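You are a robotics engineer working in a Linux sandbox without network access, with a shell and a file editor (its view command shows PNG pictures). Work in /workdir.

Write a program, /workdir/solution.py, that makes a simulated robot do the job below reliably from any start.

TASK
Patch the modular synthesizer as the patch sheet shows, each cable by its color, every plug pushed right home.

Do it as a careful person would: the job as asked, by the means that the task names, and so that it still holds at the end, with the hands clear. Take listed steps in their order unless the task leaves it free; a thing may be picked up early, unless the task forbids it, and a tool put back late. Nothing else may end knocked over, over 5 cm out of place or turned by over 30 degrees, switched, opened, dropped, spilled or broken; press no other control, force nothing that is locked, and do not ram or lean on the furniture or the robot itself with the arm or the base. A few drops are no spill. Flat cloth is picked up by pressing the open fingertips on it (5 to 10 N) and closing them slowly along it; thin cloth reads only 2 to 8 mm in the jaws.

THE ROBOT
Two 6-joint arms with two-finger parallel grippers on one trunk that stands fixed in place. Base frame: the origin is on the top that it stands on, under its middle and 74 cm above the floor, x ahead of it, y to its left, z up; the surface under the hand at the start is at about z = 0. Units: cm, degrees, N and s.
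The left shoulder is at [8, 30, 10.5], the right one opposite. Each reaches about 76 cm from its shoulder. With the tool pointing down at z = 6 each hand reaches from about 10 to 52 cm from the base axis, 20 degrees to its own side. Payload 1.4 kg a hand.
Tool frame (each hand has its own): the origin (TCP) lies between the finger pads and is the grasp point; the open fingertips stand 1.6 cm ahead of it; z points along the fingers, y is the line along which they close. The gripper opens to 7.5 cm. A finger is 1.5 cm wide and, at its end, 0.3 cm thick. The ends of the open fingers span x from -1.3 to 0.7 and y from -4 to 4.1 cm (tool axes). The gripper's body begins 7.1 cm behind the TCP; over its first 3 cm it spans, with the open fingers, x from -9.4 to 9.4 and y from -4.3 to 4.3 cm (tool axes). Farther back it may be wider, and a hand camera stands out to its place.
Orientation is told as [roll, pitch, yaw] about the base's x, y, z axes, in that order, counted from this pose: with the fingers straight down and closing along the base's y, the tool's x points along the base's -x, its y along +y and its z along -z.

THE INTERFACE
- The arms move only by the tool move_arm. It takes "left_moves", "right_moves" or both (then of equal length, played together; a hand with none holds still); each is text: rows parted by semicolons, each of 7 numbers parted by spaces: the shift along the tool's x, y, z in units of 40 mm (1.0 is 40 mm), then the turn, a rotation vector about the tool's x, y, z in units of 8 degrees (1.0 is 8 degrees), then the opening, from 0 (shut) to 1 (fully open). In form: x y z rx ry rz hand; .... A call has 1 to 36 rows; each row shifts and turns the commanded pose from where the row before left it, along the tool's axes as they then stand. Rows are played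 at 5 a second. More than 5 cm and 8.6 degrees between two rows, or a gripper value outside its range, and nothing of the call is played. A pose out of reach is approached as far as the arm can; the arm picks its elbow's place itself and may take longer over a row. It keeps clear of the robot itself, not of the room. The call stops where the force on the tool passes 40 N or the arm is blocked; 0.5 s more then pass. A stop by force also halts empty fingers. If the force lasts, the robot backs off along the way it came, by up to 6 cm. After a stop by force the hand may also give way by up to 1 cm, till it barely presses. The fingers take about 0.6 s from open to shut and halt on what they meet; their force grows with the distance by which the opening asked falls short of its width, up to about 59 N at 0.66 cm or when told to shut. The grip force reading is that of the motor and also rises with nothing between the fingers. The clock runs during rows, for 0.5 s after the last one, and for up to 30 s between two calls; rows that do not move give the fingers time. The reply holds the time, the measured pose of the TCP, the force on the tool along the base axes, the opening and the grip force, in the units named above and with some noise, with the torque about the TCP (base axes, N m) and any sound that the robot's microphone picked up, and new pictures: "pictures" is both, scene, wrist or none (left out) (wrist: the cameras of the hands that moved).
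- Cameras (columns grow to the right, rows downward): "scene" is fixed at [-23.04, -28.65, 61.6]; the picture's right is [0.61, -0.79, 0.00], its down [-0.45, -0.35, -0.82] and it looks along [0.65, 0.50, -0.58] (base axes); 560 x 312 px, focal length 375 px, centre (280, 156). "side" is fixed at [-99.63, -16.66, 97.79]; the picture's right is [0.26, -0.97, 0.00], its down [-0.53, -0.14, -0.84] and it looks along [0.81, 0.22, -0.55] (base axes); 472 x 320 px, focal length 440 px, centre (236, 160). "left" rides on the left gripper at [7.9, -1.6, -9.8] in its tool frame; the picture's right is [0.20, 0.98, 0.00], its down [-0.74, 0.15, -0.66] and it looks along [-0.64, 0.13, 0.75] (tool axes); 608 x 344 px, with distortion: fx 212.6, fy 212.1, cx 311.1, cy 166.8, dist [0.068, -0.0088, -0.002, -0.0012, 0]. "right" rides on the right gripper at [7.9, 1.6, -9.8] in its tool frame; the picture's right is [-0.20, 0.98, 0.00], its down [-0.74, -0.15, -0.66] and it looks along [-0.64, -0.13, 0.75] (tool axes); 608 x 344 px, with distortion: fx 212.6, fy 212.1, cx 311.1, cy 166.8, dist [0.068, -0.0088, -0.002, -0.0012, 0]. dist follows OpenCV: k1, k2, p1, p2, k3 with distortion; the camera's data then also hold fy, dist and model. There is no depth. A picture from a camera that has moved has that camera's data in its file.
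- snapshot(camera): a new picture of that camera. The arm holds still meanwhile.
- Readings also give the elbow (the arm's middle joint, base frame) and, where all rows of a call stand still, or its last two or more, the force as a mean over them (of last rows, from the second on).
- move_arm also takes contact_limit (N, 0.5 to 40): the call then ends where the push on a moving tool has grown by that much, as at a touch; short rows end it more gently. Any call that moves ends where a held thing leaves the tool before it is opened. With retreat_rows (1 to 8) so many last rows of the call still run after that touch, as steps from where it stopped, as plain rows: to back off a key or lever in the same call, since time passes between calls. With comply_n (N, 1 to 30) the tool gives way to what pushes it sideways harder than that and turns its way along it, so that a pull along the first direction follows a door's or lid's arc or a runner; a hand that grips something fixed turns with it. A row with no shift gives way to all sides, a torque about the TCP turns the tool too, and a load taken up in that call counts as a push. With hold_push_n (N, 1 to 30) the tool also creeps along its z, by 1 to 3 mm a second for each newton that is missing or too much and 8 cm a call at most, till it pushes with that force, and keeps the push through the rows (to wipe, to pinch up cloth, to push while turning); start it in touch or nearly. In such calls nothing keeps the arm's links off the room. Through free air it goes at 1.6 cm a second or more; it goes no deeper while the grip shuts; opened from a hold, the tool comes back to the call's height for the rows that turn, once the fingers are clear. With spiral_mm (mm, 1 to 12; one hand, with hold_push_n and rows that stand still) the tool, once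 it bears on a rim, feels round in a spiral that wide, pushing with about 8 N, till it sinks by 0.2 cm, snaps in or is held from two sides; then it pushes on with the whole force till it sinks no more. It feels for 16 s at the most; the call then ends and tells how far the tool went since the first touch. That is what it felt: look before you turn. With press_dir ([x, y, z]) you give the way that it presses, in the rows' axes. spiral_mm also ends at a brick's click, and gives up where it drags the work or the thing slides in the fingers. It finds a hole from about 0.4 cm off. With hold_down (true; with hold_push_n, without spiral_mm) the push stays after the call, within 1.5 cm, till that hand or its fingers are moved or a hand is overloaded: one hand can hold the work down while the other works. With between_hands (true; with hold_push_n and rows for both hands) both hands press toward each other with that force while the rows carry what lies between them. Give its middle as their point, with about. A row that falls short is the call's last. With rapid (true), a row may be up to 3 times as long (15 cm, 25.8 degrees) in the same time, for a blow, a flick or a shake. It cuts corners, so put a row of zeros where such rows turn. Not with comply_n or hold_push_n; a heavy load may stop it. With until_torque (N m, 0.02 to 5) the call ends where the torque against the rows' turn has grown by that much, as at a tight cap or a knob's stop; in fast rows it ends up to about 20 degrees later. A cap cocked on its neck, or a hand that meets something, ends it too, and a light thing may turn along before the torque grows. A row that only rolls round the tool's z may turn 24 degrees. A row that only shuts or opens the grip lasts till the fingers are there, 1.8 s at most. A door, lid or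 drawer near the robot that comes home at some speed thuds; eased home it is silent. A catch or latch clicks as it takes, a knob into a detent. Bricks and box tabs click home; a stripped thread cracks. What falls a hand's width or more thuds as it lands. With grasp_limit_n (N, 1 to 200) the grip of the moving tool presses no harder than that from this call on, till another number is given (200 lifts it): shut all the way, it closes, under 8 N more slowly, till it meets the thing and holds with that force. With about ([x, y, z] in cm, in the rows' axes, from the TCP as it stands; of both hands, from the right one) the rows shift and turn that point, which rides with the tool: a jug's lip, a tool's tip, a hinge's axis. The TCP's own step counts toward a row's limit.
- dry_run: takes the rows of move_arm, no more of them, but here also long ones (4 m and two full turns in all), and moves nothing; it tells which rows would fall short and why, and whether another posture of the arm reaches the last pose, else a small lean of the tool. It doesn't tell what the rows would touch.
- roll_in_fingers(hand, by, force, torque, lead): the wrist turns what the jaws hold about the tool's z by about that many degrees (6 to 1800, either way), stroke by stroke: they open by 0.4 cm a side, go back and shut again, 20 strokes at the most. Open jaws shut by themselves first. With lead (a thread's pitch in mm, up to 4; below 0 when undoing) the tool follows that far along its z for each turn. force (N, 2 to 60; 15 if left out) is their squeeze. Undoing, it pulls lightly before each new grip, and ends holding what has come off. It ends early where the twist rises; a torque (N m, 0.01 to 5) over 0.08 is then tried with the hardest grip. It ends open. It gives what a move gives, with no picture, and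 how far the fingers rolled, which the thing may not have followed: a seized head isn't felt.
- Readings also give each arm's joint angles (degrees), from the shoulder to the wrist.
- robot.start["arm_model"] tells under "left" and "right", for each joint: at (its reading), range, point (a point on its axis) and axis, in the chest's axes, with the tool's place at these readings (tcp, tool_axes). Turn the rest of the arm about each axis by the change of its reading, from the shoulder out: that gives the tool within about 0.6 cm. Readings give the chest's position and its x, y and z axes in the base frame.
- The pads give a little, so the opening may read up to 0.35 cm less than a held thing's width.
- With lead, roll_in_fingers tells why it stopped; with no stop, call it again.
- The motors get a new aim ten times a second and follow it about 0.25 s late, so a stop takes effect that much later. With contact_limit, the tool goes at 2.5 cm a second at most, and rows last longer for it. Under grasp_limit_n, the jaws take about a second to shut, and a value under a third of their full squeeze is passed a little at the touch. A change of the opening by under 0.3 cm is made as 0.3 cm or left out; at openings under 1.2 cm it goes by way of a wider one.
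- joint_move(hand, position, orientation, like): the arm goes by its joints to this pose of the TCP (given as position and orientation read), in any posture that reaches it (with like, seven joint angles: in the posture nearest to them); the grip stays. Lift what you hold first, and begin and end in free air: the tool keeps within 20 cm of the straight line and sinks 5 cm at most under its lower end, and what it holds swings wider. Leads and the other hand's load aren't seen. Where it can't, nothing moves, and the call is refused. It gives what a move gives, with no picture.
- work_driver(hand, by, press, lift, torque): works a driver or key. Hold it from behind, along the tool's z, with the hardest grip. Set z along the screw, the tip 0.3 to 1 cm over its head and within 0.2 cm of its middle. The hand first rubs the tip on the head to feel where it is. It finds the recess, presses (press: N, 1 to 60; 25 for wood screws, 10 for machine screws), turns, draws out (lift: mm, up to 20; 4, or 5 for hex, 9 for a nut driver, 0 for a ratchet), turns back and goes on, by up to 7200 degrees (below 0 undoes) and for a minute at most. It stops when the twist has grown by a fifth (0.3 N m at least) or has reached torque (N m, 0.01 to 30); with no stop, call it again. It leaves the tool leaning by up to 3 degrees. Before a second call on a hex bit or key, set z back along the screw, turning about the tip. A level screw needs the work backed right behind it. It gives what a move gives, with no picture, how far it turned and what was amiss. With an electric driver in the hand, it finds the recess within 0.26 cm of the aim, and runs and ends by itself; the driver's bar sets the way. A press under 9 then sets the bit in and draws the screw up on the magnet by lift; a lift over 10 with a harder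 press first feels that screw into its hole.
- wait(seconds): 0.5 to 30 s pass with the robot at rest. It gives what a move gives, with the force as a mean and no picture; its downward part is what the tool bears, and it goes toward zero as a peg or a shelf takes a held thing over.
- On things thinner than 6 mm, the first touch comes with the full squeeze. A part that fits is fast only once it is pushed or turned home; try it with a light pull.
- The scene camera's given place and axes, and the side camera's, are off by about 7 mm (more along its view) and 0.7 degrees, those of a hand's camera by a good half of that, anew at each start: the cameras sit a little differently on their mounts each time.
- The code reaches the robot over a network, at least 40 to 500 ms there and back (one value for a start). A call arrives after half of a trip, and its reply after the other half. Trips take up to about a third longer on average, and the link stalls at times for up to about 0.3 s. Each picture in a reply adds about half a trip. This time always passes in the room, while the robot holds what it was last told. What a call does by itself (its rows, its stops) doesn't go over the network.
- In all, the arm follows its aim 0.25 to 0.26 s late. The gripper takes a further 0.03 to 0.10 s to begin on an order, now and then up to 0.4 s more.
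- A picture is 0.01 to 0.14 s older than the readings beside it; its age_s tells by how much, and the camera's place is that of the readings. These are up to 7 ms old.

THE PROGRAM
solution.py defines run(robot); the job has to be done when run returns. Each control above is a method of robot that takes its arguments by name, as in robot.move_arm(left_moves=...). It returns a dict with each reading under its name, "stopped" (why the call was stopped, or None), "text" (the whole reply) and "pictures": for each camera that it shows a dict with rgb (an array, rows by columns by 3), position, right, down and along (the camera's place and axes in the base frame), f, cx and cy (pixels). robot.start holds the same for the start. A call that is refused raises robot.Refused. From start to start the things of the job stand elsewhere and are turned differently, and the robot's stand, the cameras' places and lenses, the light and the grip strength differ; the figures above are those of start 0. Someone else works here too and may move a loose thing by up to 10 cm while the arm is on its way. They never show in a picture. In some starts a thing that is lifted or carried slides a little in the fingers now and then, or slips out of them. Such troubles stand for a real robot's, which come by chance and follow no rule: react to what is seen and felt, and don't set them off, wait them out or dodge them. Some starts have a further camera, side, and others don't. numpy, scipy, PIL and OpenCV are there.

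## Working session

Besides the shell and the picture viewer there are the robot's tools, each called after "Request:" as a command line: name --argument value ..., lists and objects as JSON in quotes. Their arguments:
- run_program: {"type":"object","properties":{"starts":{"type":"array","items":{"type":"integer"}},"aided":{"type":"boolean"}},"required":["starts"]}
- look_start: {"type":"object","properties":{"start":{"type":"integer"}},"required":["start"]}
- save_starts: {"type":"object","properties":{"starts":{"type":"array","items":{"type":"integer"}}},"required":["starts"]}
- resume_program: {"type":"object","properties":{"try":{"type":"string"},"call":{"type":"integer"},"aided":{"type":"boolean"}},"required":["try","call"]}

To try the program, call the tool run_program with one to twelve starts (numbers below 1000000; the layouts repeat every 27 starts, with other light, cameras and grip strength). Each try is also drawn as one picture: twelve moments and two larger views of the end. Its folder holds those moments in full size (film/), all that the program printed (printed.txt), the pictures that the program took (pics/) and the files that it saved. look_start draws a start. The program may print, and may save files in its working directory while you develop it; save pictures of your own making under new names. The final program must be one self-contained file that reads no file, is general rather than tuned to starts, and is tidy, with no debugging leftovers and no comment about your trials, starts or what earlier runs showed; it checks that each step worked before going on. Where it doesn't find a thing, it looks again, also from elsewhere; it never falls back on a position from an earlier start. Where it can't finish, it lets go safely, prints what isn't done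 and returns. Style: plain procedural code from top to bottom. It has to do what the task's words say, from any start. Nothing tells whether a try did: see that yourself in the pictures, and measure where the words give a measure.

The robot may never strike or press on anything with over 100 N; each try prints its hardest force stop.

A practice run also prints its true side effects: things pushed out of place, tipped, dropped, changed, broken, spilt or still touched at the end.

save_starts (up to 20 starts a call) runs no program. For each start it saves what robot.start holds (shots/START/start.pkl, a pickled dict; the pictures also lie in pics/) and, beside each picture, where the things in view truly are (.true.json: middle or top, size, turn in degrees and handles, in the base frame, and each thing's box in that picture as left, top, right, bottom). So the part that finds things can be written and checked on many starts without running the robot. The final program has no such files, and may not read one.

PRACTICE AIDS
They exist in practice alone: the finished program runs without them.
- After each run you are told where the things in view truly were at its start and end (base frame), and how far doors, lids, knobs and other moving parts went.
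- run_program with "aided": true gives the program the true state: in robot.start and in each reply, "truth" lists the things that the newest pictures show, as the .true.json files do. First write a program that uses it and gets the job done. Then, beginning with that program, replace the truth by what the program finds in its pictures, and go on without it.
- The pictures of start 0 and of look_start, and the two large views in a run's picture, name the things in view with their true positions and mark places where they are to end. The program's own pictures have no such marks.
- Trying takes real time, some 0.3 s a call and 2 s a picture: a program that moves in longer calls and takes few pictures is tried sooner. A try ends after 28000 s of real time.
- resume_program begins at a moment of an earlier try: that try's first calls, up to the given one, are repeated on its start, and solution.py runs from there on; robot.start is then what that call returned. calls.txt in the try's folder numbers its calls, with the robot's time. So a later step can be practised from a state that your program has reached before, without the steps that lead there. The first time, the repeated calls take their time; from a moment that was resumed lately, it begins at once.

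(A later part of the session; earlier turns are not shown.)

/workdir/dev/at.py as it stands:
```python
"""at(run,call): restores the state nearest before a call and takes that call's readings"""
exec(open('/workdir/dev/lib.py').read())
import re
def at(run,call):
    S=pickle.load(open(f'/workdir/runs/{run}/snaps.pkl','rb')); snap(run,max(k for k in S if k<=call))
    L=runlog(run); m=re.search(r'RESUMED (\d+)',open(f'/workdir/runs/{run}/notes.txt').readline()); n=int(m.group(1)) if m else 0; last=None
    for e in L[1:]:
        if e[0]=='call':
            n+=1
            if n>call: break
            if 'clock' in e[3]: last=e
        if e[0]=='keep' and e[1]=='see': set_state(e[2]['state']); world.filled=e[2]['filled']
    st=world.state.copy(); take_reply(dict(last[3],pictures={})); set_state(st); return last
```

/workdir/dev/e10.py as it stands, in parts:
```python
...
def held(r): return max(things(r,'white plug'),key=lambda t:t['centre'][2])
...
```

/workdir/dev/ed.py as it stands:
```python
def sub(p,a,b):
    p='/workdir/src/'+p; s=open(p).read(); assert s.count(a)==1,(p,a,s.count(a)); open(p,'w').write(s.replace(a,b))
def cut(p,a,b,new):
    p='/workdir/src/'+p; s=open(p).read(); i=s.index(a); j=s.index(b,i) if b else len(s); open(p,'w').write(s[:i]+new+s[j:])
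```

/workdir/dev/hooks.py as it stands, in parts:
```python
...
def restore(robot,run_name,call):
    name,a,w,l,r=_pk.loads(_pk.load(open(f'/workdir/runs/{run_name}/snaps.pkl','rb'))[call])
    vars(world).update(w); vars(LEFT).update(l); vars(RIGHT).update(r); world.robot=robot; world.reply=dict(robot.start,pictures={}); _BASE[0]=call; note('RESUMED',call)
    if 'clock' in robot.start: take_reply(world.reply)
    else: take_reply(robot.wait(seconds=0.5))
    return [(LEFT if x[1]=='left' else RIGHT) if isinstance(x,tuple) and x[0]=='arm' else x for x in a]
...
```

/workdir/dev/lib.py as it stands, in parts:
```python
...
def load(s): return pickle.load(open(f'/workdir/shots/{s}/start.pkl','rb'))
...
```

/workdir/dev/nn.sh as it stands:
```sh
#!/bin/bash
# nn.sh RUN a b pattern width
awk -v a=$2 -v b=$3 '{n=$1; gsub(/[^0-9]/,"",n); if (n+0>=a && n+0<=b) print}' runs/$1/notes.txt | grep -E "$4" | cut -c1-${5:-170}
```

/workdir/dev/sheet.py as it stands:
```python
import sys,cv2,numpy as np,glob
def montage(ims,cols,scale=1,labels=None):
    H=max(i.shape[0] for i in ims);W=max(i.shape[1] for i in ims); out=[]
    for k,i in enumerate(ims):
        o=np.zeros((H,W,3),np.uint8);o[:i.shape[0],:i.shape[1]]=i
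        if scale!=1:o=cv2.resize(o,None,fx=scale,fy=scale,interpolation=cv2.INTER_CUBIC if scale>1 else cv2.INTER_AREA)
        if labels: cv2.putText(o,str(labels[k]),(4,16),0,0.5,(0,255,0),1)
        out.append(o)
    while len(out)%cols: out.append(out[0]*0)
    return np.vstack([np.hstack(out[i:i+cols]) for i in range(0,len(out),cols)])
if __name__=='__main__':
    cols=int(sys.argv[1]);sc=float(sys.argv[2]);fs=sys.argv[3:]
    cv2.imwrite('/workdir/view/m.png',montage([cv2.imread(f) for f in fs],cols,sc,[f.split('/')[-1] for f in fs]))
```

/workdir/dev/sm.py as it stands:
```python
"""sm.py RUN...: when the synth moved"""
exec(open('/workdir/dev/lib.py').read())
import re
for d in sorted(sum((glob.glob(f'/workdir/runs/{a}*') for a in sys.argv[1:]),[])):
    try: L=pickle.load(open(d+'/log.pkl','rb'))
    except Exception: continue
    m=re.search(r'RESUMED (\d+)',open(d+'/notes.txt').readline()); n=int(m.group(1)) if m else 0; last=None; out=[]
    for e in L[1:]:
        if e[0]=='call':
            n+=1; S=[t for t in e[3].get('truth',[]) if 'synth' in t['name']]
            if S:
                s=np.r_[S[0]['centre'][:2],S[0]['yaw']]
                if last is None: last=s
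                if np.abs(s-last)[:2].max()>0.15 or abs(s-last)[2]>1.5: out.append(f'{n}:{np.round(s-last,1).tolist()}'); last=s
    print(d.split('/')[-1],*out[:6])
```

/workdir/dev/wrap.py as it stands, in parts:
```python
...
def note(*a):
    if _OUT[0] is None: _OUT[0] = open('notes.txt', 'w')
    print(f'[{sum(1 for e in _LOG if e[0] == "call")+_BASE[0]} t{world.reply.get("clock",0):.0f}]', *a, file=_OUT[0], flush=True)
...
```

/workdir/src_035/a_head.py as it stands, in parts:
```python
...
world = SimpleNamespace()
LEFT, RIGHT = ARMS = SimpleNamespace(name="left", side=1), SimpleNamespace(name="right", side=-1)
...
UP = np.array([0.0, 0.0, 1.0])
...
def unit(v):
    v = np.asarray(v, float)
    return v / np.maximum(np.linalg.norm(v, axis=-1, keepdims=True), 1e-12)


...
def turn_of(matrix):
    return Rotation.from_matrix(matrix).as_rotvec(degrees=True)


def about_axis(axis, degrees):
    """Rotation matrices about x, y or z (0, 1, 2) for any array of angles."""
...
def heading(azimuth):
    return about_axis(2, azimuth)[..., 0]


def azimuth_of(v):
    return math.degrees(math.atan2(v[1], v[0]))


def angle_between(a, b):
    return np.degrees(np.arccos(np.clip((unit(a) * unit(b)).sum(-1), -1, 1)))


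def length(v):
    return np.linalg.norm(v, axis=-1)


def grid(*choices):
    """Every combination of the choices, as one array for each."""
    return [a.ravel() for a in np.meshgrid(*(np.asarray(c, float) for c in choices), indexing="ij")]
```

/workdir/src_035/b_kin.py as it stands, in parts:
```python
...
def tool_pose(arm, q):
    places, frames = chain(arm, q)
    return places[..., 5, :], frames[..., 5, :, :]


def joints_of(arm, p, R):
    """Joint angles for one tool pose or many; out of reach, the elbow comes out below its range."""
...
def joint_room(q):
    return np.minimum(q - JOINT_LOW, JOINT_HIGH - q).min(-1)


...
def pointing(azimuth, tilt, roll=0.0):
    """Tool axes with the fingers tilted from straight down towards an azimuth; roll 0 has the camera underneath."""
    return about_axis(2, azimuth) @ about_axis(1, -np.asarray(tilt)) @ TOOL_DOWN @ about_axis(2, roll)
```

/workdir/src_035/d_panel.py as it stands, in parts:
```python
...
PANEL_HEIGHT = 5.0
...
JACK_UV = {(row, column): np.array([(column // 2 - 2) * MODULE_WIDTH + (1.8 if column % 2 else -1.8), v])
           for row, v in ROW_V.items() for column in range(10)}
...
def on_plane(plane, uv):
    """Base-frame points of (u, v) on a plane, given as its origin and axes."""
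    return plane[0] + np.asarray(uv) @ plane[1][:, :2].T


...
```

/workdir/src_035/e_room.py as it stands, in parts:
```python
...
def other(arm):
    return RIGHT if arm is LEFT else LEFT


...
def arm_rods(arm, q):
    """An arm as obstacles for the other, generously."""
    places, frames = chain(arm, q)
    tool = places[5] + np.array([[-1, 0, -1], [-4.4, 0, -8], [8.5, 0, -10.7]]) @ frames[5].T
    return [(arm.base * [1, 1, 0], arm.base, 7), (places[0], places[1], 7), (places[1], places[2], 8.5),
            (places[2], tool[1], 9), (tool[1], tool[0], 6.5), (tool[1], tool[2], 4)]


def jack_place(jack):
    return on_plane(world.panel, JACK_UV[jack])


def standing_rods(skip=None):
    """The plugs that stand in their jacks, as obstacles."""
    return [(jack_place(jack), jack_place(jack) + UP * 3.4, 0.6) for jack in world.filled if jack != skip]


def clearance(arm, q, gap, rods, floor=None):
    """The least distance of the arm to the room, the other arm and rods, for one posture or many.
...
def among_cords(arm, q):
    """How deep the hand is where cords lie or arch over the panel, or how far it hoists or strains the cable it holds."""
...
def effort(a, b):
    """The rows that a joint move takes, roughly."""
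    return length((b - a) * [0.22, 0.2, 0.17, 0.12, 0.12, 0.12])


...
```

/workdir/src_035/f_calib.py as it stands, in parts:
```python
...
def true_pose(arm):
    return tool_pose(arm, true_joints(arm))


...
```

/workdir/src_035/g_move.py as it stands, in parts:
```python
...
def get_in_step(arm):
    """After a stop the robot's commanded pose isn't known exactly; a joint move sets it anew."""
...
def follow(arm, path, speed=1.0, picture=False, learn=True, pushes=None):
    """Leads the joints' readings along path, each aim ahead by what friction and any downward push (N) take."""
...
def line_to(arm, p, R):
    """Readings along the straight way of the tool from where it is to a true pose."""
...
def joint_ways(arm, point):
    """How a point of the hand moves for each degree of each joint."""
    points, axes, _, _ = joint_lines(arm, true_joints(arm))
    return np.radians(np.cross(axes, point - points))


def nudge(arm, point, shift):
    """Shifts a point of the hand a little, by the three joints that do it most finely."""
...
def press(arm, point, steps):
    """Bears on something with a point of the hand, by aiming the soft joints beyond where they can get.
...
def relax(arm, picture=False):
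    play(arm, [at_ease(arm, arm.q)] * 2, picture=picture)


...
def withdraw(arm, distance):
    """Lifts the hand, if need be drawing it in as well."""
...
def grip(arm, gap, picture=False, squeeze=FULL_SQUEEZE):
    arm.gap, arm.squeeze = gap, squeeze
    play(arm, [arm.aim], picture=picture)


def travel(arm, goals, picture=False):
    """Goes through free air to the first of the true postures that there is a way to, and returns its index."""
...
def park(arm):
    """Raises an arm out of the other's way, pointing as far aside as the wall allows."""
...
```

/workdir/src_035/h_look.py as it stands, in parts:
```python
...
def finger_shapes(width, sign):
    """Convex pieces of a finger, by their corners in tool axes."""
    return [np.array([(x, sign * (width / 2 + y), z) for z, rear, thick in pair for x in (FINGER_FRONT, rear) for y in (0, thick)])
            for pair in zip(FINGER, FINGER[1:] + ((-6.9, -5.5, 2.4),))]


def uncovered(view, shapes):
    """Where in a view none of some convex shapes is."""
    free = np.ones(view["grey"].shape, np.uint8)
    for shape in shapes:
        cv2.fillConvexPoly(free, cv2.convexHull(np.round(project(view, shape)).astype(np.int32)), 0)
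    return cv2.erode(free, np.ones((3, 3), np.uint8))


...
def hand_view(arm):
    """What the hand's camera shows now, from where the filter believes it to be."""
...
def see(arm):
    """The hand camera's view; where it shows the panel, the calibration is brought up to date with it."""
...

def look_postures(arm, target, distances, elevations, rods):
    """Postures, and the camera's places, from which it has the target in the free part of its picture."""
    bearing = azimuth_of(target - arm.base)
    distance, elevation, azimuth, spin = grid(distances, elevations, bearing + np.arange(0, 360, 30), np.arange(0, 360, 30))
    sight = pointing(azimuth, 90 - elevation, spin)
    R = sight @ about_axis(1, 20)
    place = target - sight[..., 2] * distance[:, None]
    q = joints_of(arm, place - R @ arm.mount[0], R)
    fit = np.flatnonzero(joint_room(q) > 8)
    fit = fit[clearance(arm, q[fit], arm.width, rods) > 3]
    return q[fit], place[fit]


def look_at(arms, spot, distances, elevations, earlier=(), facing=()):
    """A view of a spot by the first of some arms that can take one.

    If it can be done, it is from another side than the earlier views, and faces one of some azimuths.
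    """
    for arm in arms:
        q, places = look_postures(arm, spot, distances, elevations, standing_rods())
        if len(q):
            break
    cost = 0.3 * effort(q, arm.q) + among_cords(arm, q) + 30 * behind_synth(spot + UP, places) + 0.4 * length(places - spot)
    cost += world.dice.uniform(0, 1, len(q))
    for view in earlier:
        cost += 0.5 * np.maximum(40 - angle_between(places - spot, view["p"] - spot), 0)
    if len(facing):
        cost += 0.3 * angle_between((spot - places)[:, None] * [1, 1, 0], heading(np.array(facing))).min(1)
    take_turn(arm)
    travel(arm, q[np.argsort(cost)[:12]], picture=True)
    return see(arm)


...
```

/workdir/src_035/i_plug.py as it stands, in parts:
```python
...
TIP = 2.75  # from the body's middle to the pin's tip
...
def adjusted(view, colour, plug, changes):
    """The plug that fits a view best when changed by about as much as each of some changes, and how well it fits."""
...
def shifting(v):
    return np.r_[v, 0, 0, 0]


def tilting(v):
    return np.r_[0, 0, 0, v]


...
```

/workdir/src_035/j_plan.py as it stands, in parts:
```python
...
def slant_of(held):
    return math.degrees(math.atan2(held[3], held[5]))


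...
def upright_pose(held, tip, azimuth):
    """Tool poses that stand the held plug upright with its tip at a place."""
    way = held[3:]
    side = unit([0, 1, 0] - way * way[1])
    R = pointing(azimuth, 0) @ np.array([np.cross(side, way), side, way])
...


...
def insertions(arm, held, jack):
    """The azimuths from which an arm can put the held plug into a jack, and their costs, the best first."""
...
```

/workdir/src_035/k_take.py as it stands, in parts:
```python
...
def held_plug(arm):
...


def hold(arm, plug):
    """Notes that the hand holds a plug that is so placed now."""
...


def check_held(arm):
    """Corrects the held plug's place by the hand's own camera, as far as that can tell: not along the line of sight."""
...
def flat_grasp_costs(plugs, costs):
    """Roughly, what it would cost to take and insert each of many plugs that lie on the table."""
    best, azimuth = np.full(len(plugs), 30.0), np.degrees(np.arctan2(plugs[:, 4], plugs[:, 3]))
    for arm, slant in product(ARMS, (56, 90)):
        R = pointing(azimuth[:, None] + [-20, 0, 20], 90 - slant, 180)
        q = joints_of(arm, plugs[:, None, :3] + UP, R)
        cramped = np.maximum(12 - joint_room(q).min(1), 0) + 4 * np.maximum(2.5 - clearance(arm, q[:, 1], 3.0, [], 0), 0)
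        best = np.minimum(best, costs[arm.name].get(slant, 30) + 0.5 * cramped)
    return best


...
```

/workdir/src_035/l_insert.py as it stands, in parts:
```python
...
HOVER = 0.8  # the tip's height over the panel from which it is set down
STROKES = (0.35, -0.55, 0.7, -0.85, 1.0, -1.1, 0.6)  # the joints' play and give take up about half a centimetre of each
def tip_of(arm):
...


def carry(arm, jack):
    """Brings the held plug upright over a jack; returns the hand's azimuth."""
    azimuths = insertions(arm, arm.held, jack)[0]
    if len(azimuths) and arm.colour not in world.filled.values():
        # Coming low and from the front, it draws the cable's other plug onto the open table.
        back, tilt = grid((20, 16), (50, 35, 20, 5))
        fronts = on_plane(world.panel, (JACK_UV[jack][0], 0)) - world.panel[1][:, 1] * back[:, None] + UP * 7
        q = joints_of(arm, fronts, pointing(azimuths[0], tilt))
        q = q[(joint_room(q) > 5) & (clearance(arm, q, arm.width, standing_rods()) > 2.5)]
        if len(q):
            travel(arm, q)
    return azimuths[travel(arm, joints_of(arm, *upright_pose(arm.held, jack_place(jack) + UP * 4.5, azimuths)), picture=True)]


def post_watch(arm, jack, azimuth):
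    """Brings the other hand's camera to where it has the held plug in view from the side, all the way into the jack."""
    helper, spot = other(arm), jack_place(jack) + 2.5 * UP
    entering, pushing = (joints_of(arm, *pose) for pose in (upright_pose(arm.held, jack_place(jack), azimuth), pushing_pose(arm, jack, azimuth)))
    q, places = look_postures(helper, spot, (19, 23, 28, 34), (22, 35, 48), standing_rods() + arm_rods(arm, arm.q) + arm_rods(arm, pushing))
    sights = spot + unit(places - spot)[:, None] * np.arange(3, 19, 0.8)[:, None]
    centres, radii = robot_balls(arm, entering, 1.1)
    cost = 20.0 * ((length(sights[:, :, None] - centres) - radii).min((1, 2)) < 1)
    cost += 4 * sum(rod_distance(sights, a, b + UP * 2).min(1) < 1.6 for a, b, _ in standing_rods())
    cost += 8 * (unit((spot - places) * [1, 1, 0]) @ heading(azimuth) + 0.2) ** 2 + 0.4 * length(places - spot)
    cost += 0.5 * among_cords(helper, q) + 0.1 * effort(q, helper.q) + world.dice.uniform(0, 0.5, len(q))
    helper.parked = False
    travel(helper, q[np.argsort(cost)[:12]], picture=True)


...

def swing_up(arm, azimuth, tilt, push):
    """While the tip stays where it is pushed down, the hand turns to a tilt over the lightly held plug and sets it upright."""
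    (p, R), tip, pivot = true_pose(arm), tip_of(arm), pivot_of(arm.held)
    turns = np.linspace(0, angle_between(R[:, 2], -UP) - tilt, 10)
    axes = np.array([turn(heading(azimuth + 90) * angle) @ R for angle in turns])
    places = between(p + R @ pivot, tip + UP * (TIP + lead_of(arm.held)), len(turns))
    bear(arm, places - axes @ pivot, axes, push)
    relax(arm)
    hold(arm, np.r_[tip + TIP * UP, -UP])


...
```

```bash
cd /workdir && cat src/d_panel.py | sed -n 30,146p; grep -l "pop" runs/03*/notes.txt; cat dev/x1.py dev/build.py
```

```text
    art[across > 3.78] = 70
    art[np.abs(u) > 2.5 * MODULE_WIDTH] = 50
    art[v < -6.43] = 25
    art[v > 6.43] = 90
    return blur(art, 0.8)


def on_plane(plane, uv):
    """Base-frame points of (u, v) on a plane, given as its origin and axes."""
    return plane[0] + np.asarray(uv) @ plane[1][:, :2].T


def level_plane(x, y, yaw):
    return np.array([x, y, PANEL_HEIGHT]), turn([0, 0, yaw])


def contrast(image, valid, sigma):
    """Brighter or darker than the surroundings, from -1 to 1; 0 where nothing is seen."""
    level = np.log(image + 12) * valid
    return np.tanh((level - blur(level, sigma) / (blur(valid, sigma) + 1e-3)) / 0.3) * valid


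def flattened(view, plane, span, step):
    """The contrast picture of a plane as the view shows it."""
    u, v = np.meshgrid(*(np.arange(-s, s + 1e-6, step) for s in span))
    pixels = project(view, on_plane(plane, np.stack([u, v], -1)))
    scale = step * view["lens"][0] / np.linalg.norm(plane[0] - view["p"])
    valid = (sample(view["free"].astype(np.float32), pixels) > 0.99).astype(np.float32)
    return contrast(sample(blur(view["grey"], max(0.3, 0.35 * scale)), pixels), valid, 1.5 / step)


@lru_cache(maxsize=4)
def panel_pattern(step):
    u, v = np.meshgrid(*(np.arange(-s, s + 1e-6, step) for s in ART_SPAN))
    art = sample(blur(panel_art(), 0.45 * step / ART_STEP), (np.stack([u, v], -1) + ART_SPAN) / ART_STEP)
    return contrast(art, np.ones_like(art), 1.5 / step) * (v < 4.0)


def best_shift(view, plane, reach, step=0.25):
    """How well, and at what shift within reach, the panel's pattern matches on a plane."""
    pattern = panel_pattern(step)
    scores = cv2.matchTemplate(flattened(view, plane, ART_SPAN + reach, step), pattern, cv2.TM_CCORR)
    _, best, _, where = cv2.minMaxLoc(scores)
    return best / float((pattern * pattern).sum()), np.array(where) * step - reach


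def rendered_panel(view, plane):
    shape = view["grey"].shape
    local = ray_table(view["lens"], shape, 2) @ (view["R"].T @ plane[1]).astype(np.float32)
    eye = ((view["p"] - plane[0]) @ plane[1]).astype(np.float32)
    uv = eye[:2] + local[..., :2] * (eye[2] / np.maximum(-local[..., 2:], 1e-3))
    art = sample(panel_art(), np.clip((uv + ART_SPAN) / ART_STEP, -5, 5000), 60)
    return blur(cv2.resize(art, shape[::-1], interpolation=cv2.INTER_AREA), 0.7)


def peak(scores):
    """Height and sub-pixel place of the best score, or None if it lies on the border."""
    _, best, _, (x, y) = cv2.minMaxLoc(scores)
    if not (0 < x < scores.shape[1] - 1 and 0 < y < scores.shape[0] - 1):
        return None
    offsets = [(a - c) / (2 * min(a - 2 * best + c, -1e-6))
               for a, c in (scores[y, [x - 1, x + 1]], scores[[y - 1, y + 1], x])]
    return best, np.array([x, y]) + offsets


def panel_marks(view, plane, reach, size):
    """Pairs of points on the plane and the pixels where the view shows them."""
    borders = [((k - 2.5) * MODULE_WIDTH, v) for k in range(6) for v in (-5.9, -2.2)]
    marks = np.array([*JACK_UV.values(), *borders])
    expected = rendered_panel(view, plane)
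    corners = project(view, on_plane(plane, marks[:, None] + size * np.array([[1, 0], [0, 1], [-1, 0], [0, -1]])))
    points = on_plane(plane, marks)
    height, width = expected.shape
    found = []
    for point, pixel, box in zip(points, project(view, points), corners):
        x, y = np.round(pixel).astype(int)
        w, h = np.clip(np.ptp(box, axis=0) / 2, 4, 30).astype(int)
        left, right, top, bottom = max(x - w, reach), min(x + w + 1, width - reach), max(y - h, reach), min(y + h + 1, height - reach)
        if right - left < 1.6 * w or bottom - top < 1.6 * h or view["free"][top:bottom, left:right].mean() < 0.9:
            continue
        window = view["grey"][top - reach:bottom + reach, left - reach:right + reach]
        match = peak(cv2.matchTemplate(window, expected[top:bottom, left:right], cv2.TM_CCOEFF_NORMED))
        if match and match[0] > 0.7:
            found.append((point, pixel + match[1] - reach))
    return np.array([f[0] for f in found]), np.array([f[1] for f in found])


def fit_view(view, points, pixels, doubt, slack):
    """Moves the camera, within about doubt (cm, degrees), so that points fall on pixels."""
    weights = np.repeat(1 / np.array(doubt), 3)

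    def misfit(change):
        errors = project(moved(view, change), points) - pixels
        size = np.linalg.norm(errors, axis=1, keepdims=True) / slack + 1e-9
        return np.r_[(errors / slack * np.sqrt(np.log1p(size ** 2)) / size).ravel() * 2, change * weights]

    result = moved(view, least_squares(misfit, np.zeros(6), method="lm", max_nfev=200).x)
    return result, np.linalg.norm(project(result, points) - pixels, axis=1)


def register(view, plane, doubt):
    """The view with its camera's place corrected against the panel, or None."""
    fitted = view
    if doubt[1] > 2:
        trials = [moved(view, np.r_[0, 0, 0, a, b, c]) for a in (-5, 0, 5) for b in (-5, 0, 5) for c in (-4, 0, 4)]
        matches = [best_shift(trial, plane, 5.0) for trial in trials]
        index = max(range(len(trials)), key=lambda i: matches[i][0])
        fitted = moved(trials[index], np.r_[-plane[1][:, :2] @ matches[index][1], 0, 0, 0])
    for reach, size, slack in ((12, 1.8, 3.0), (6, 1.2, 1.2), (3, 0.85, 0.5), (2, 0.85, 0.4)):
        points, pixels = panel_marks(fitted, plane, reach, size)
        if len(points) >= 4:
            fitted, errors = fit_view(fitted, points, pixels, doubt, slack)
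    if len(points) < 7 or (errors < 0.7).sum() < max(7, 0.6 * len(points)):
        return None
    return dict(fitted, marks=(((points - plane[0]) @ plane[1])[errors < 0.7, :2], pixels[errors < 0.7]))


runs/035_start6/notes.txt
def run(robot):
    begin(robot); wanted=prepare()
    for jack,colour in list(wanted.items())[:10]:
        connect(colour,jack)
import sys,glob
parts=[open(f).read() for f in sorted(glob.glob('/workdir/src/[a-y]_*.py'))]
main=sys.argv[1] if len(sys.argv)>1 else 'final'
if main=='final': txt=''.join(parts)+open('/workdir/src/z_run.py').read()
else: txt=''.join(parts)+open(main).read()+open('/workdir/dev/wrap.py').read()+''.join(open(f).read() for f in sys.argv[2:])
open('/workdir/solution.py','w').write(txt.rstrip()+'\n'); compile(txt,'s','exec'); print(len(txt.split('\n')),'lines')
```

```bash
cd /workdir/dev && cat > tp.py <<'EOF'
"""tp.py RUN...: things that jumped with no hand near; forces after lifts"""
exec(open('/workdir/dev/lib.py').read())
import re
for d in sorted(sum((glob.glob(f'/workdir/runs/{a}*') for a in sys.argv[1:]),[])):
    try: L=pickle.load(open(d+'/log.pkl','rb'))
    except Exception: continue
    m=re.search(r'RESUMED (\d+)',open(d+'/notes.txt').readline()); n=int(m.group(1)) if m else 0; last={}; out=[]
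    for e in L[1:]:
        if e[0]=='call':
            n+=1; r=e[3]
            if 'clock' not in r: continue
            T={}
            for t in r.get('truth',[]): T.setdefault(t['name'],[]).append(np.array(t['centre']))
            hands=np.array([r['left_position'],r['right_position']]); shut=min(r['left_grip_width'],r['right_grip_width'])<1.4
            for k,v in T.items():
                if k in last and last[k][0]==n-1 and len(v)==len(last[k][1]) and not shut and not last[k][2]:
                    dd=max(min(length(a-b) for b in last[k][1]) for a in v)
                    if dd>2: out.append(f'{n}:{k.split()[0]} {dd:.0f} h{min(length(hands-a).min() for a in v):.0f}')
                last[k]=n,v,shut
    print(d.split('/')[-1],*out[:7],sep=' | ')
EOF
python3 tp.py 030 031 032 034 035 | cut -c1-200; grep -il "someone\|moved by" ../runs/03*/*.txt | head
```

```text
030_start5 | 709:green 20 h18 | 773:green 20 h35 | 820:green 20 h35 | 857:green 20 h34
031_start13 | 600:blue 8 h32 | 601:blue 10 h38 | 602:blue 5 h24
031_start2 | 447:green 12 h81
031_start3
031_start4 | 202:yellow 5 h10
031_start6
031_start8
032_start4 | 436:green 3 h7 | 501:green 3 h6
034_start13 | 72:yellow 6 h7
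034_start4 | 192:red 2 h2
035_start2 | 687:white 3 h5
035_start3 | 404:green 6 h9 | 640:blue 15 h16
035_start6 | 542:yellow 10 h9 | 542:red 9 h16 | 542:green 10 h9 | 542:modular 9 h26 | 543:yellow 6 h8 | 543:red 5 h12 | 543:green 6 h9
035_start8 | 610:green 2 h8
```

```bash
cd /workdir && sed -n '/^def set_down/,/^def stand_up/p' src_032/l_insert.py | head -60; cat dev/dry2.py dev/fake.py | head -70; cat dev/ed.py
```

```text
def set_down(arm, target, azimuth, rub):
    """Sets the tip down on the panel and maybe rubs it sideways, so that it drops into a hole nearby; tells where it ends."""
    hover = HOVER if rub else 2 * HOVER
    follow(arm, line_to(arm, *upright_pose(arm.held, target + UP * hover, azimuth)), speed=0.3, picture=True)
    see(arm)
    for _ in range(3):
        tip = tip_of(arm)
        fall = joint_ways(arm, tip)[1]
        miss = target + fall * hover / fall[2] - tip
        if length(miss - fall * miss[2] / fall[2]) > (0.08 if rub else 0.4) or abs(miss[2]) > 0.4:
            nudge(arm, tip, miss)
    sink = tip_of(arm)[2] - target[2] + (0.35 if rub else 0.7)
    steps = [(sink * share, 0, 0.7) for share in np.linspace(0.3, 1, 4 if rub else 7)] + [(sink, 0, 2.5 if rub else 1.5)] * 2
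    if rub:
        steps += [(sink, stroke, 2.5) for stroke in STROKES for _ in range(3)] + [(sink, 0, push) for push in (2.5, 5, 6, 6, 6)]
    if not press(arm, tip_of(arm), steps) or arm.width < 0.85:
        raise RuntimeError("the plug has slipped")
    relax(arm, picture=True)
    see(arm)
    return tip_of(arm)


def insert(arm, jack):
    """Finds a jack with the tip of the held plug; returns the hand's azimuth."""
    azimuth, place = carry(arm, jack), jack_place(jack)
    see(arm)
    # Pictures tell least about where the tip is along the line of sight, so that is the way to search.
    # The height at which the tip seems to meet the bare panel tells where to begin.
    level = set_down(arm, place + heading(azimuth + 90), azimuth, rub=False)[2] - PANEL_HEIGHT
    sight = unit(tip_of(arm) - hand_camera(arm)["p"])
    offsets = np.arange(-1.2, 1.21, 0.04)
    seeming = 0.04 + offsets * sight[2] / length(sight[:2])
    chances = 1 / ((1 + (offsets / 0.5) ** 2) * (1 + ((seeming - level) / 0.25) ** 2)) ** 2
    for _ in range(9):
        best = offsets[np.argmax(blur(chances, 3))]
        miss = set_down(arm, place + (best - 0.1) * heading(azimuth) + level * UP, azimuth, rub=True) - place
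        if miss[2] < level - 0.2 and abs(miss @ heading(azimuth + 90)) < 0.3:
            world.filled[jack] = arm.colour
            return azimuth
        level = max(level, (level + miss[2]) / 2)
        if level > 1:
            break
        chances *= 1 - 0.85 * np.exp(-((offsets - best) / 0.2) ** 4)
    raise RuntimeError("the plug did not find the jack")


def stand_up(arm, jack, azimuth):
"""crash check of the handling code with a blind kinematic robot: dry2.py START NCHARS"""
import sys,pickle,os,json,glob
os.makedirs('/tmp/dry',exist_ok=True); os.chdir('/tmp/dry')
exec(open('/workdir/solution.py').read()); exec(open('/workdir/dev/fake.py').read())
st=pickle.load(open(f'/workdir/shots/{sys.argv[1]}/start.pkl','rb'))
T=[t for f in glob.glob(f'/workdir/shots/{sys.argv[1]}/pics/*true.json') for t in json.load(open(f))['things']]
def calibrate(arm): take_turn(arm)
def read_sheet(): return [('yellow',[('out',0),('in',2)]),('red',[('out',2),('in',4)]),('green',[('out',1),('in',6)]),('blue',[('out',4),('in',8)]),('white',[('out',6),('in',9)])]
def locate(c):
    P={tuple(t['centre']):np.r_[t['centre'],heading(t['yaw']-90)] for t in T if t['name']==c+' plug'}
    return list(P.values()) or [np.r_[25,0,.6,-1,0,0.]],[]
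def refit_plug(v,c,p,n): return p,1
def see(arm): return hand_view(arm)
_rep=Fake.rep
def rep(s):
    r=_rep(s); r['heard']='snap' if world.dice.random()<.1 else None; return r
Fake.rep=rep
run(Fake(st)); print(open('notes.txt').read()[-int(sys.argv[2]):])
# kinematic stand-in for dry checks
class Fake:
    class Refused(Exception): pass
    def __init__(s,st):
        s.start=st; s.P={h:(np.array(st[h+'_position']),Rotation.from_euler('xyz',st[h+'_orientation'],degrees=True).as_matrix()@TOOL_DOWN) for h in ("left","right")}; s.w={h:7.49 for h in ("left","right")}; s.t=0; s.n=0
    def rep(s):
        r=dict(s.start); r['text']=''; r['clock']=s.t; s.n+=1
        for h,(p,R) in s.P.items():
            r[h+'_position']=p; r[h+'_orientation']=Rotation.from_matrix(R@TOOL_DOWN).as_euler('xyz',degrees=True); r[h+'_grip_width']=s.w[h]
        return r
    def snapshot(s,camera): return {'pictures':s.start['pictures']}
    def move_arm(s,pictures=None,**k):
        for a,t in ((a,t) for a,t in k.items() if a.endswith("_moves")):
            h=a.split('_')[0]; p,R=s.P[h]; rows=t.split(';'); assert len(rows)<=36
            for row in rows:
                v=np.array(row.split(),float); assert length(v[:3])*4<=5 and length(v[3:6])*8<=8.6
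                p,R=p+R@v[:3]*4,R@turn(v[3:6]*8); s.t+=.2; s.w[h]=max(v[6]*7.5,1.08)
            s.P[h]=p,R; s.t+=.5
        return s.rep()
    def joint_move(s,hand,position,orientation,like): return s.rep()
def sub(p,a,b):
    p='/workdir/src/'+p; s=open(p).read(); assert s.count(a)==1,(p,a,s.count(a)); open(p,'w').write(s.replace(a,b))
def cut(p,a,b,new):
    p='/workdir/src/'+p; s=open(p).read(); i=s.index(a); j=s.index(b,i) if b else len(s); open(p,'w').write(s[:i]+new+s[j:])
```

```bash
cd /workdir
cd dev && python3 - <<'EOF'
from ed import *
# looking
cut('h_look.py','def look_postures','def look_at','''def sighting(arm, spot, distance, azimuth, elevation, spin):
    """Postures, and the camera's places, from which it has a spot in the free part of its picture."""
    sight = pointing(azimuth, 90 - elevation, spin)
    R = sight @ about_axis(1, 17)
    place = spot - sight[..., 2] * np.asarray(distance)[..., None]
    return joints_of(arm, place - R @ arm.mount[0], R), place


def free_postures(arm, q, rods):
    """The indices of those postures that are well within the joints' ranges and well clear of everything."""
    fit = np.flatnonzero(joint_room(q) > 8)
    return fit[clearance(arm, q[fit], arm.width, rods) > 3]


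''')
sub('h_look.py','''    for arm in arms:
        q, places = look_postures(arm, spot, distances, elevations, standing_rods())
        if len(q):
            break
''','''    for arm in arms:
        distance, elevation, swerve, spin = grid(distances, elevations, np.arange(0, 360, 30), np.arange(0, 360, 30))
        q, places = sighting(arm, spot, distance, azimuth_of(spot - arm.base) + swerve, elevation, spin)
        fit = free_postures(arm, q, standing_rods())
        if len(fit):
            break
    q, places = q[fit], places[fit]
''')
sub('a_head.py','return math.degrees(math.atan2(v[1], v[0]))','return np.degrees(np.arctan2(v[..., 1], v[..., 0]))')
sub('k_take.py',"np.degrees(np.arctan2(plugs[:, 4], plugs[:, 3]))","azimuth_of(plugs[:, 3:])")
cut('l_insert.py','def carry','def swing_up','''def showing_postures(arm, jack):
    """Postures for an arm that holds its plug in front of a jack, and for the other, which sees it close by and half from the side."""
    helper = other(arm)
    along, back, height, swerve, tilt, roll = grid(range(-21, 22, 7), (17, 23), (8, 12), (-30, 0, 30), (30, 50, 70), range(-60, 61, 30))
    spots = on_plane(world.panel, np.column_stack([JACK_UV[jack][0] + along, -back])) + UP * height[:, None]
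    R = pointing(azimuth_of(spots - arm.base) + swerve, tilt, roll)
    q = joints_of(arm, spots - R @ arm.held[:3], R)
    cost = 0.15 * np.abs(along) + among_cords(arm, q) + 0.1 * effort(q, arm.q) + 0.02 * np.abs(roll) + world.dice.uniform(0, 1, len(q))
    own, sign, spin = grid(free_postures(arm, q, standing_rods()), (1, -1), np.arange(0, 360, 30))
    own, face = own.astype(int), np.cross(arm.held[3:], [0, 1, 0])
    outward = np.einsum("nab,nb->na", R[own], 0.64 * face + 0.77 * sign[:, None] * [0, 1, 0])
    elevation = 90 - angle_between(outward, UP)
    looks = sighting(helper, spots[own], 19, azimuth_of(-outward), elevation, spin)[0]
    cost = cost[own] + among_cords(helper, looks) + 0.1 * effort(looks, helper.q) + 0.2 * np.maximum(25 - elevation, 0)
    fit = np.flatnonzero(joint_room(looks) > 8)
    for index in fit[np.argsort(cost[fit])[:600]]:
        if clearance(helper, looks[index], helper.width, standing_rods(), partner=q[own[index]]) > 0.5:
            return q[own[index]], looks[index]
    raise RuntimeError("the plug can't be shown to the other hand")


def size_up(arm, jack):
    """Measures how the plug sits in the fingers, which the hand's own camera can't tell, with the other's."""
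    helper = other(arm)
    for _ in range(3):
        posture, look = showing_postures(arm, jack)
        travel(arm, [posture])
        if arm.width < 0.85:
            raise RuntimeError("the plug has slipped")
        travel(helper, [look], picture=True)
        view, (p, R), plug = hand_view(helper), true_pose(arm), held_plug(arm)
        park(helper)
        near = finger_shapes(arm.width, np.sign((view["p"] - p) @ R[:, 1]))
        view["free"] = view["free"] * uncovered(view, [p + shape @ R.T for shape in near])
        face = np.cross(plug[3:], R[:, 1])
        plug, score = adjusted(view, arm.colour, plug, [shifting(0.4 * plug[3:]), shifting(0.4 * face), tilting(0.2 * face)])
        if score > 0.25:
            hold(arm, plug)
            return
    raise RuntimeError("the plug is not to be seen in the fingers")


def set_down(arm, target, azimuth, rub):
    """Sets the tip down on the panel and maybe rubs it sideways, so that it drops into a hole nearby; tells where it ends."""
    hover = HOVER if rub else 2 * HOVER
    follow(arm, line_to(arm, *upright_pose(arm.held, target + UP * hover, azimuth)), speed=0.3, picture=True)
    see(arm)
    for _ in range(3):
        tip = tip_of(arm)
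        fall = joint_ways(arm, tip)[1]
        miss = target + fall * hover / fall[2] - tip
        if length(miss - fall * miss[2] / fall[2]) > (0.08 if rub else 0.4) or abs(miss[2]) > 0.4:
            nudge(arm, tip, miss)
    sink = tip_of(arm)[2] - target[2] + (0.35 if rub else 0.7)
    steps = [(sink * share, 0, 0.7) for share in np.linspace(0.3, 1, 4 if rub else 7)] + [(sink, 0, 2.5 if rub else 1.5)] * 2
    if rub:
        steps += [(sink, stroke, 2.5) for stroke in STROKES for _ in range(3)] + [(sink, 0, push) for push in (2.5, 5, 6, 6, 6)]
    if not press(arm, tip_of(arm), steps) or arm.width < 0.85:
        raise RuntimeError("the plug has slipped")
    relax(arm, picture=True)
    see(arm)
    return tip_of(arm)


def find_jack(arm, jack, azimuth):
    """Feels for a jack with the tip, along the line of sight, where pictures tell least; tells whether the tip sank in."""
    place = jack_place(jack)
    levels = [set_down(arm, place + heading(azimuth + 90), azimuth, rub=False)[2] - PANEL_HEIGHT]
    for offset in (0, 0.2, -0.2, 0.4, -0.4):
        level = np.median(levels)
        if abs(levels[-1]) > 0.8:
            break
        miss = set_down(arm, place + (offset - 0.1) * heading(azimuth) + level * UP, azimuth, rub=True) - place
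        if miss[2] < level - 0.2 and abs(miss @ heading(azimuth + 90)) < 0.35:
            hold(arm, np.r_[place + UP * (TIP + miss[2] - level), -UP])
            return True
        levels.append(miss[2])
    return False


def insert(arm, jack):
    """Brings the tip of the held plug into a jack; returns the hand's azimuth."""
    searches = 0
    for _ in range(4):
        size_up(arm, jack)
        azimuths = insertions(arm, arm.held, jack)[0]
        if slant_of(arm.held) > 68 or not len(azimuths):
            take_anew(arm)
            continue
        azimuth = azimuths[travel(arm, joints_of(arm, *upright_pose(arm.held, jack_place(jack) + UP * 4.5, azimuths)), picture=True)]
        check_held(arm)
        if find_jack(arm, jack, azimuth):
            world.filled[jack] = arm.colour
            return azimuth
        withdraw(arm, 4)
    raise RuntimeError("the plug did not find the jack")


''')
EOF
grep -n "at_rest" /workdir/src/*.py
```

```text
/workdir/src/e_room.py:102:    for start, end, radius in rods + other(arm).at_rest:
/workdir/src/g_move.py:194:    arm.at_rest, arm.parked = arm_rods(arm, q[travel(arm, q)]), True
/workdir/src/x_start.py:26:        arm.at_rest = arm_rods(arm, arm.q)
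```

```bash
cd /workdir/dev && python3 - <<'EOF'
from ed import *
sub('l_insert.py','standing_rods(), partner=q[own[index]]) > 0.5','standing_rods() + arm_rods(arm, q[own[index]])) > 0.5')
sub('l_insert.py','''    searches = 0
    for _ in range(4):''','''    for _ in range(3):''')
sub('l_insert.py','''        travel(helper, [look], picture=True)
''','''        helper.parked = False
        travel(helper, [look], picture=True)
''')
EOF
cat > x2.py <<'EOF'
def run(robot):
    restore(robot,'035_start6',541); RIGHT.in_step=False; RIGHT.gap=3.8
    get_in_step(RIGHT); note('w',RIGHT.width)
    p,R=true_pose(RIGHT); spot=p+R@[-8,0,-6]; RIGHT.at_rest=arm_rods(RIGHT,RIGHT.q); RIGHT.parked=True; views=[]
    for el in ((15,25),(25,35)):
        with suppress(RuntimeError): views.append(look_at([LEFT],spot,(24,28),el,views))
    with suppress(RuntimeError): park(LEFT)
    def st(s): note(s,RIGHT.width,world.reply['right_grip_force'],world.reply['right_contact_force'],true_pose(RIGHT)[0]-p)
    for g in (0,7.5,7.5): grip(RIGHT,g); st(f'grip {g}')
    for d in ((0,0,-0.7),(1.5,0,0),(-1.5,0,0),(0,1.5,0),(0,-1.5,0),(3,0,0)):
        if RIGHT.width>6: break
        with suppress(RuntimeError): get_in_step(RIGHT); follow(RIGHT,line_to(RIGHT,p+R@(np.array(d)*[1,1,-1]),R),speed=0.3,learn=False); grip(RIGHT,7.5); st(str(d))
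    # body guard, left arm
    for name,start,way,RR in (('tip',[14,8,3],[-14,-8,0],pointing(-150,30,180)),('tip_up',[14,8,12],[-14,-8,0],pointing(-150,60,0)),('cam',[20,8,3],[-20,-8,0],pointing(-160,0,180)),('flare',[22,8,3],[-22,-8,0],pointing(-160,0,0)),('side',[2,18,3],[-2,-18,0],pointing(-90,30,180)),('high',[4,22,25],[-9,-22,0],pointing(-100,60,0))):
        start=np.array(start,float); way=unit(way); P,A=tool_pose(LEFT.drawn,LEFT.aim); rows=[np.r_[(start-P)@A/4,turn_of(A.T@RR)/8]]+[np.r_[way@RR*0.5/4,0,0,0]]*35
        try: t=robot.dry_run(left_moves='; '.join(' '.join(f'{x:.4f}' for x in (*r,0.4)) for r in rows))['text']
        except robot.Refused as e: t=str(e)
        note(name,t[:420])
EOF
cd .. && cp -r src /tmp/src_new && rm -r src && cp -r src_035 src && python3 dev/build.py dev/x2.py dev/hooks.py; rm -r src && mv /tmp/src_new src
```

```text
1905 lines
```

Request:
resume_program --try "035_start6" --call 538 --aided true

```text
start 6: the program ran to its end; ended at 1275 s after 13 calls; force stops 0; side effects: none; picture: runs/036_start6/film.png
truly, at the start (base frame, cm): yellow patch cable middle [23.8, -10.0, 0.3]; yellow plug middle [14.7, -13.8, 0.6], turned -82.0 degrees; yellow plug middle [15.3, -17.6, 0.6], turned -82.0 degrees; red patch cable middle [10.5, -2.2, 0.3]; red plug middle [3.6, -10.4, 0.6], turned -44.0 degrees; red plug middle [6.4, -13.0, 0.6], turned -44.0 degrees; green patch cable middle [22.9, 8.7, 0.3]; green plug middle [14.1, -0.5, 0.6], turned -35.0 degrees; green plug middle [17.2, -2.7, 0.6], turned -35.0 degrees; blue patch cable middle [51.8, -44.0, 0.3]; blue plug middle [40.8, -46.6, 0.6], turned -67.0 degrees; blue plug middle [42.3, -50.1, 0.6], turned -67.0 degrees; white patch cable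 middle [55.7, -37.4, 0.4]; white plug middle [45.7, -39.1, 0.6], turned -24.0 degrees; white plug middle [49.2, -40.7, 0.6], turned -24.0 degrees; patch sheet middle [59.4, -1.9, 13.3], turned -46.0 degrees
truly, at the end (base frame, cm): yellow patch cable middle [26.7, -16.7, 2.1]; yellow plug middle [34.2, -15.7, 0.6], turned 51.0 degrees; yellow plug middle [36.1, -16.4, 5.7], turned 45.0 degrees; red patch cable middle [31.7, -8.4, 5.2]; red plug middle [22.9, -17.1, 0.9], turned -47.0 degrees; red plug middle [38.8, -17.4, 5.6], turned -14.0 degrees; green patch cable middle [23.0, 8.8, 0.3]; green plug middle [14.2, -0.6, 0.6], turned -34.0 degrees; green plug middle [18.3, -3.2, 0.6], turned -28.0 degrees; blue patch cable middle [51.8, -44.0, 0.3]; blue plug middle [40.8, -46.6, 0.6], turned -67.0 degrees; blue plug middle [42.3, -50.1, 0.6], turned -67.0 degrees; white patch cable middle [55.7, -37.4, 0.4]; white plug middle [45.7, -39.1, 0.6], turned -24.0 degrees; white plug middle [49.2, -40.7, 0.6], turned -24.0 degrees; modular synthesizer middle [46.9, -18.0, 3.2], turned -44.0 degrees
cpu 1 calls 13
```

```bash
cd /workdir && grep -E "tip|cam|flare|side|high" runs/036_start6/notes.txt | cut -c1-480; diff -rq src src_035
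```

```text
[549 t1274] tip left hand would fall short: row 13, 14, 15, 16, 17, 18, 19, 20, 21, 22, 23, 24, 25, 26, 27, 28, 29, 30, 31, 32, 33, 34, 35, 36 (row 13: the arm would meet the other arm; short by 0.6 cm and 0.0 degrees; no clear posture reaches the last pose from here)
[550 t1274] tip_up left hand would fall short: row 1, 2, 3, 4, 5, 6, 7, 8, 9, 10, 11, 12, 13, 14, 15, 16, 17, 18, 19, 20, 21, 22, 23, 24, 25, 26, 27, 28, 29, 30, 31, 32, 33, 34, 35, 36 (row 1: joint 4, 5 at its end (1 is at the shoulder); short by 29.9 cm and 63.0 degrees; another posture of the arm reaches the last pose)
[551 t1274] cam left hand would fall short: row 5, 6, 7, 8, 9, 10, 11, 12, 13, 14, 15, 16, 17, 18, 19, 20, 21, 22, 23, 24, 25, 26, 27, 28, 29, 30, 31, 32, 33, 34, 35, 36 (row 5: the arm would meet the other arm; short by 0.4 cm and 0.0 degrees; no clear posture reaches the last pose from here)
[552 t1274] flare left hand would fall short: row 1, 2, 3, 4, 5, 6, 7, 8, 9, 10, 11, 12, 13, 14, 15, 16, 17, 18, 19, 20, 21, 22, 23, 24, 25, 26, 27, 28, 29, 30, 31, 32, 33, 34, 35, 36 (row 1: the arm would meet the other arm; short by 6.7 cm and 15.0 degrees; no clear posture reaches the last pose from here; it does with the tool turned by [-10.0, 28.0, 0.0] degrees about the base axes)
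[553 t1274] side left hand would fall short: row 1, 2, 3, 4, 5, 6, 7, 8, 9, 10, 11, 12, 13, 14, 15, 16, 17, 18, 19, 20, 21, 22, 23, 24, 25, 26, 27, 28, 29, 30, 31, 32, 33, 34, 35, 36 (row 1: joint 5 at its end (1 is at the shoulder); short by 51.3 cm and 118.0 degrees; no clear posture reaches the last pose from here)
[554 t1274] high left hand would fall short: row 1, 2, 3, 4, 5, 6, 7, 8, 9, 10, 11, 12, 13, 14, 15, 16, 17, 18, 19, 20, 21, 22, 23, 24, 25, 26, 27, 28, 29, 30, 31, 32, 33, 34, 35, 36 (row 1: joint 4 at its end (1 is at the shoulder); short by 32.2 cm and 57.0 degrees; another posture of the arm reaches the last pose)
Files src/a_head.py and src_035/a_head.py differ
Files src/h_look.py and src_035/h_look.py differ
Files src/k_take.py and src_035/k_take.py differ
Files src/l_insert.py and src_035/l_insert.py differ
```

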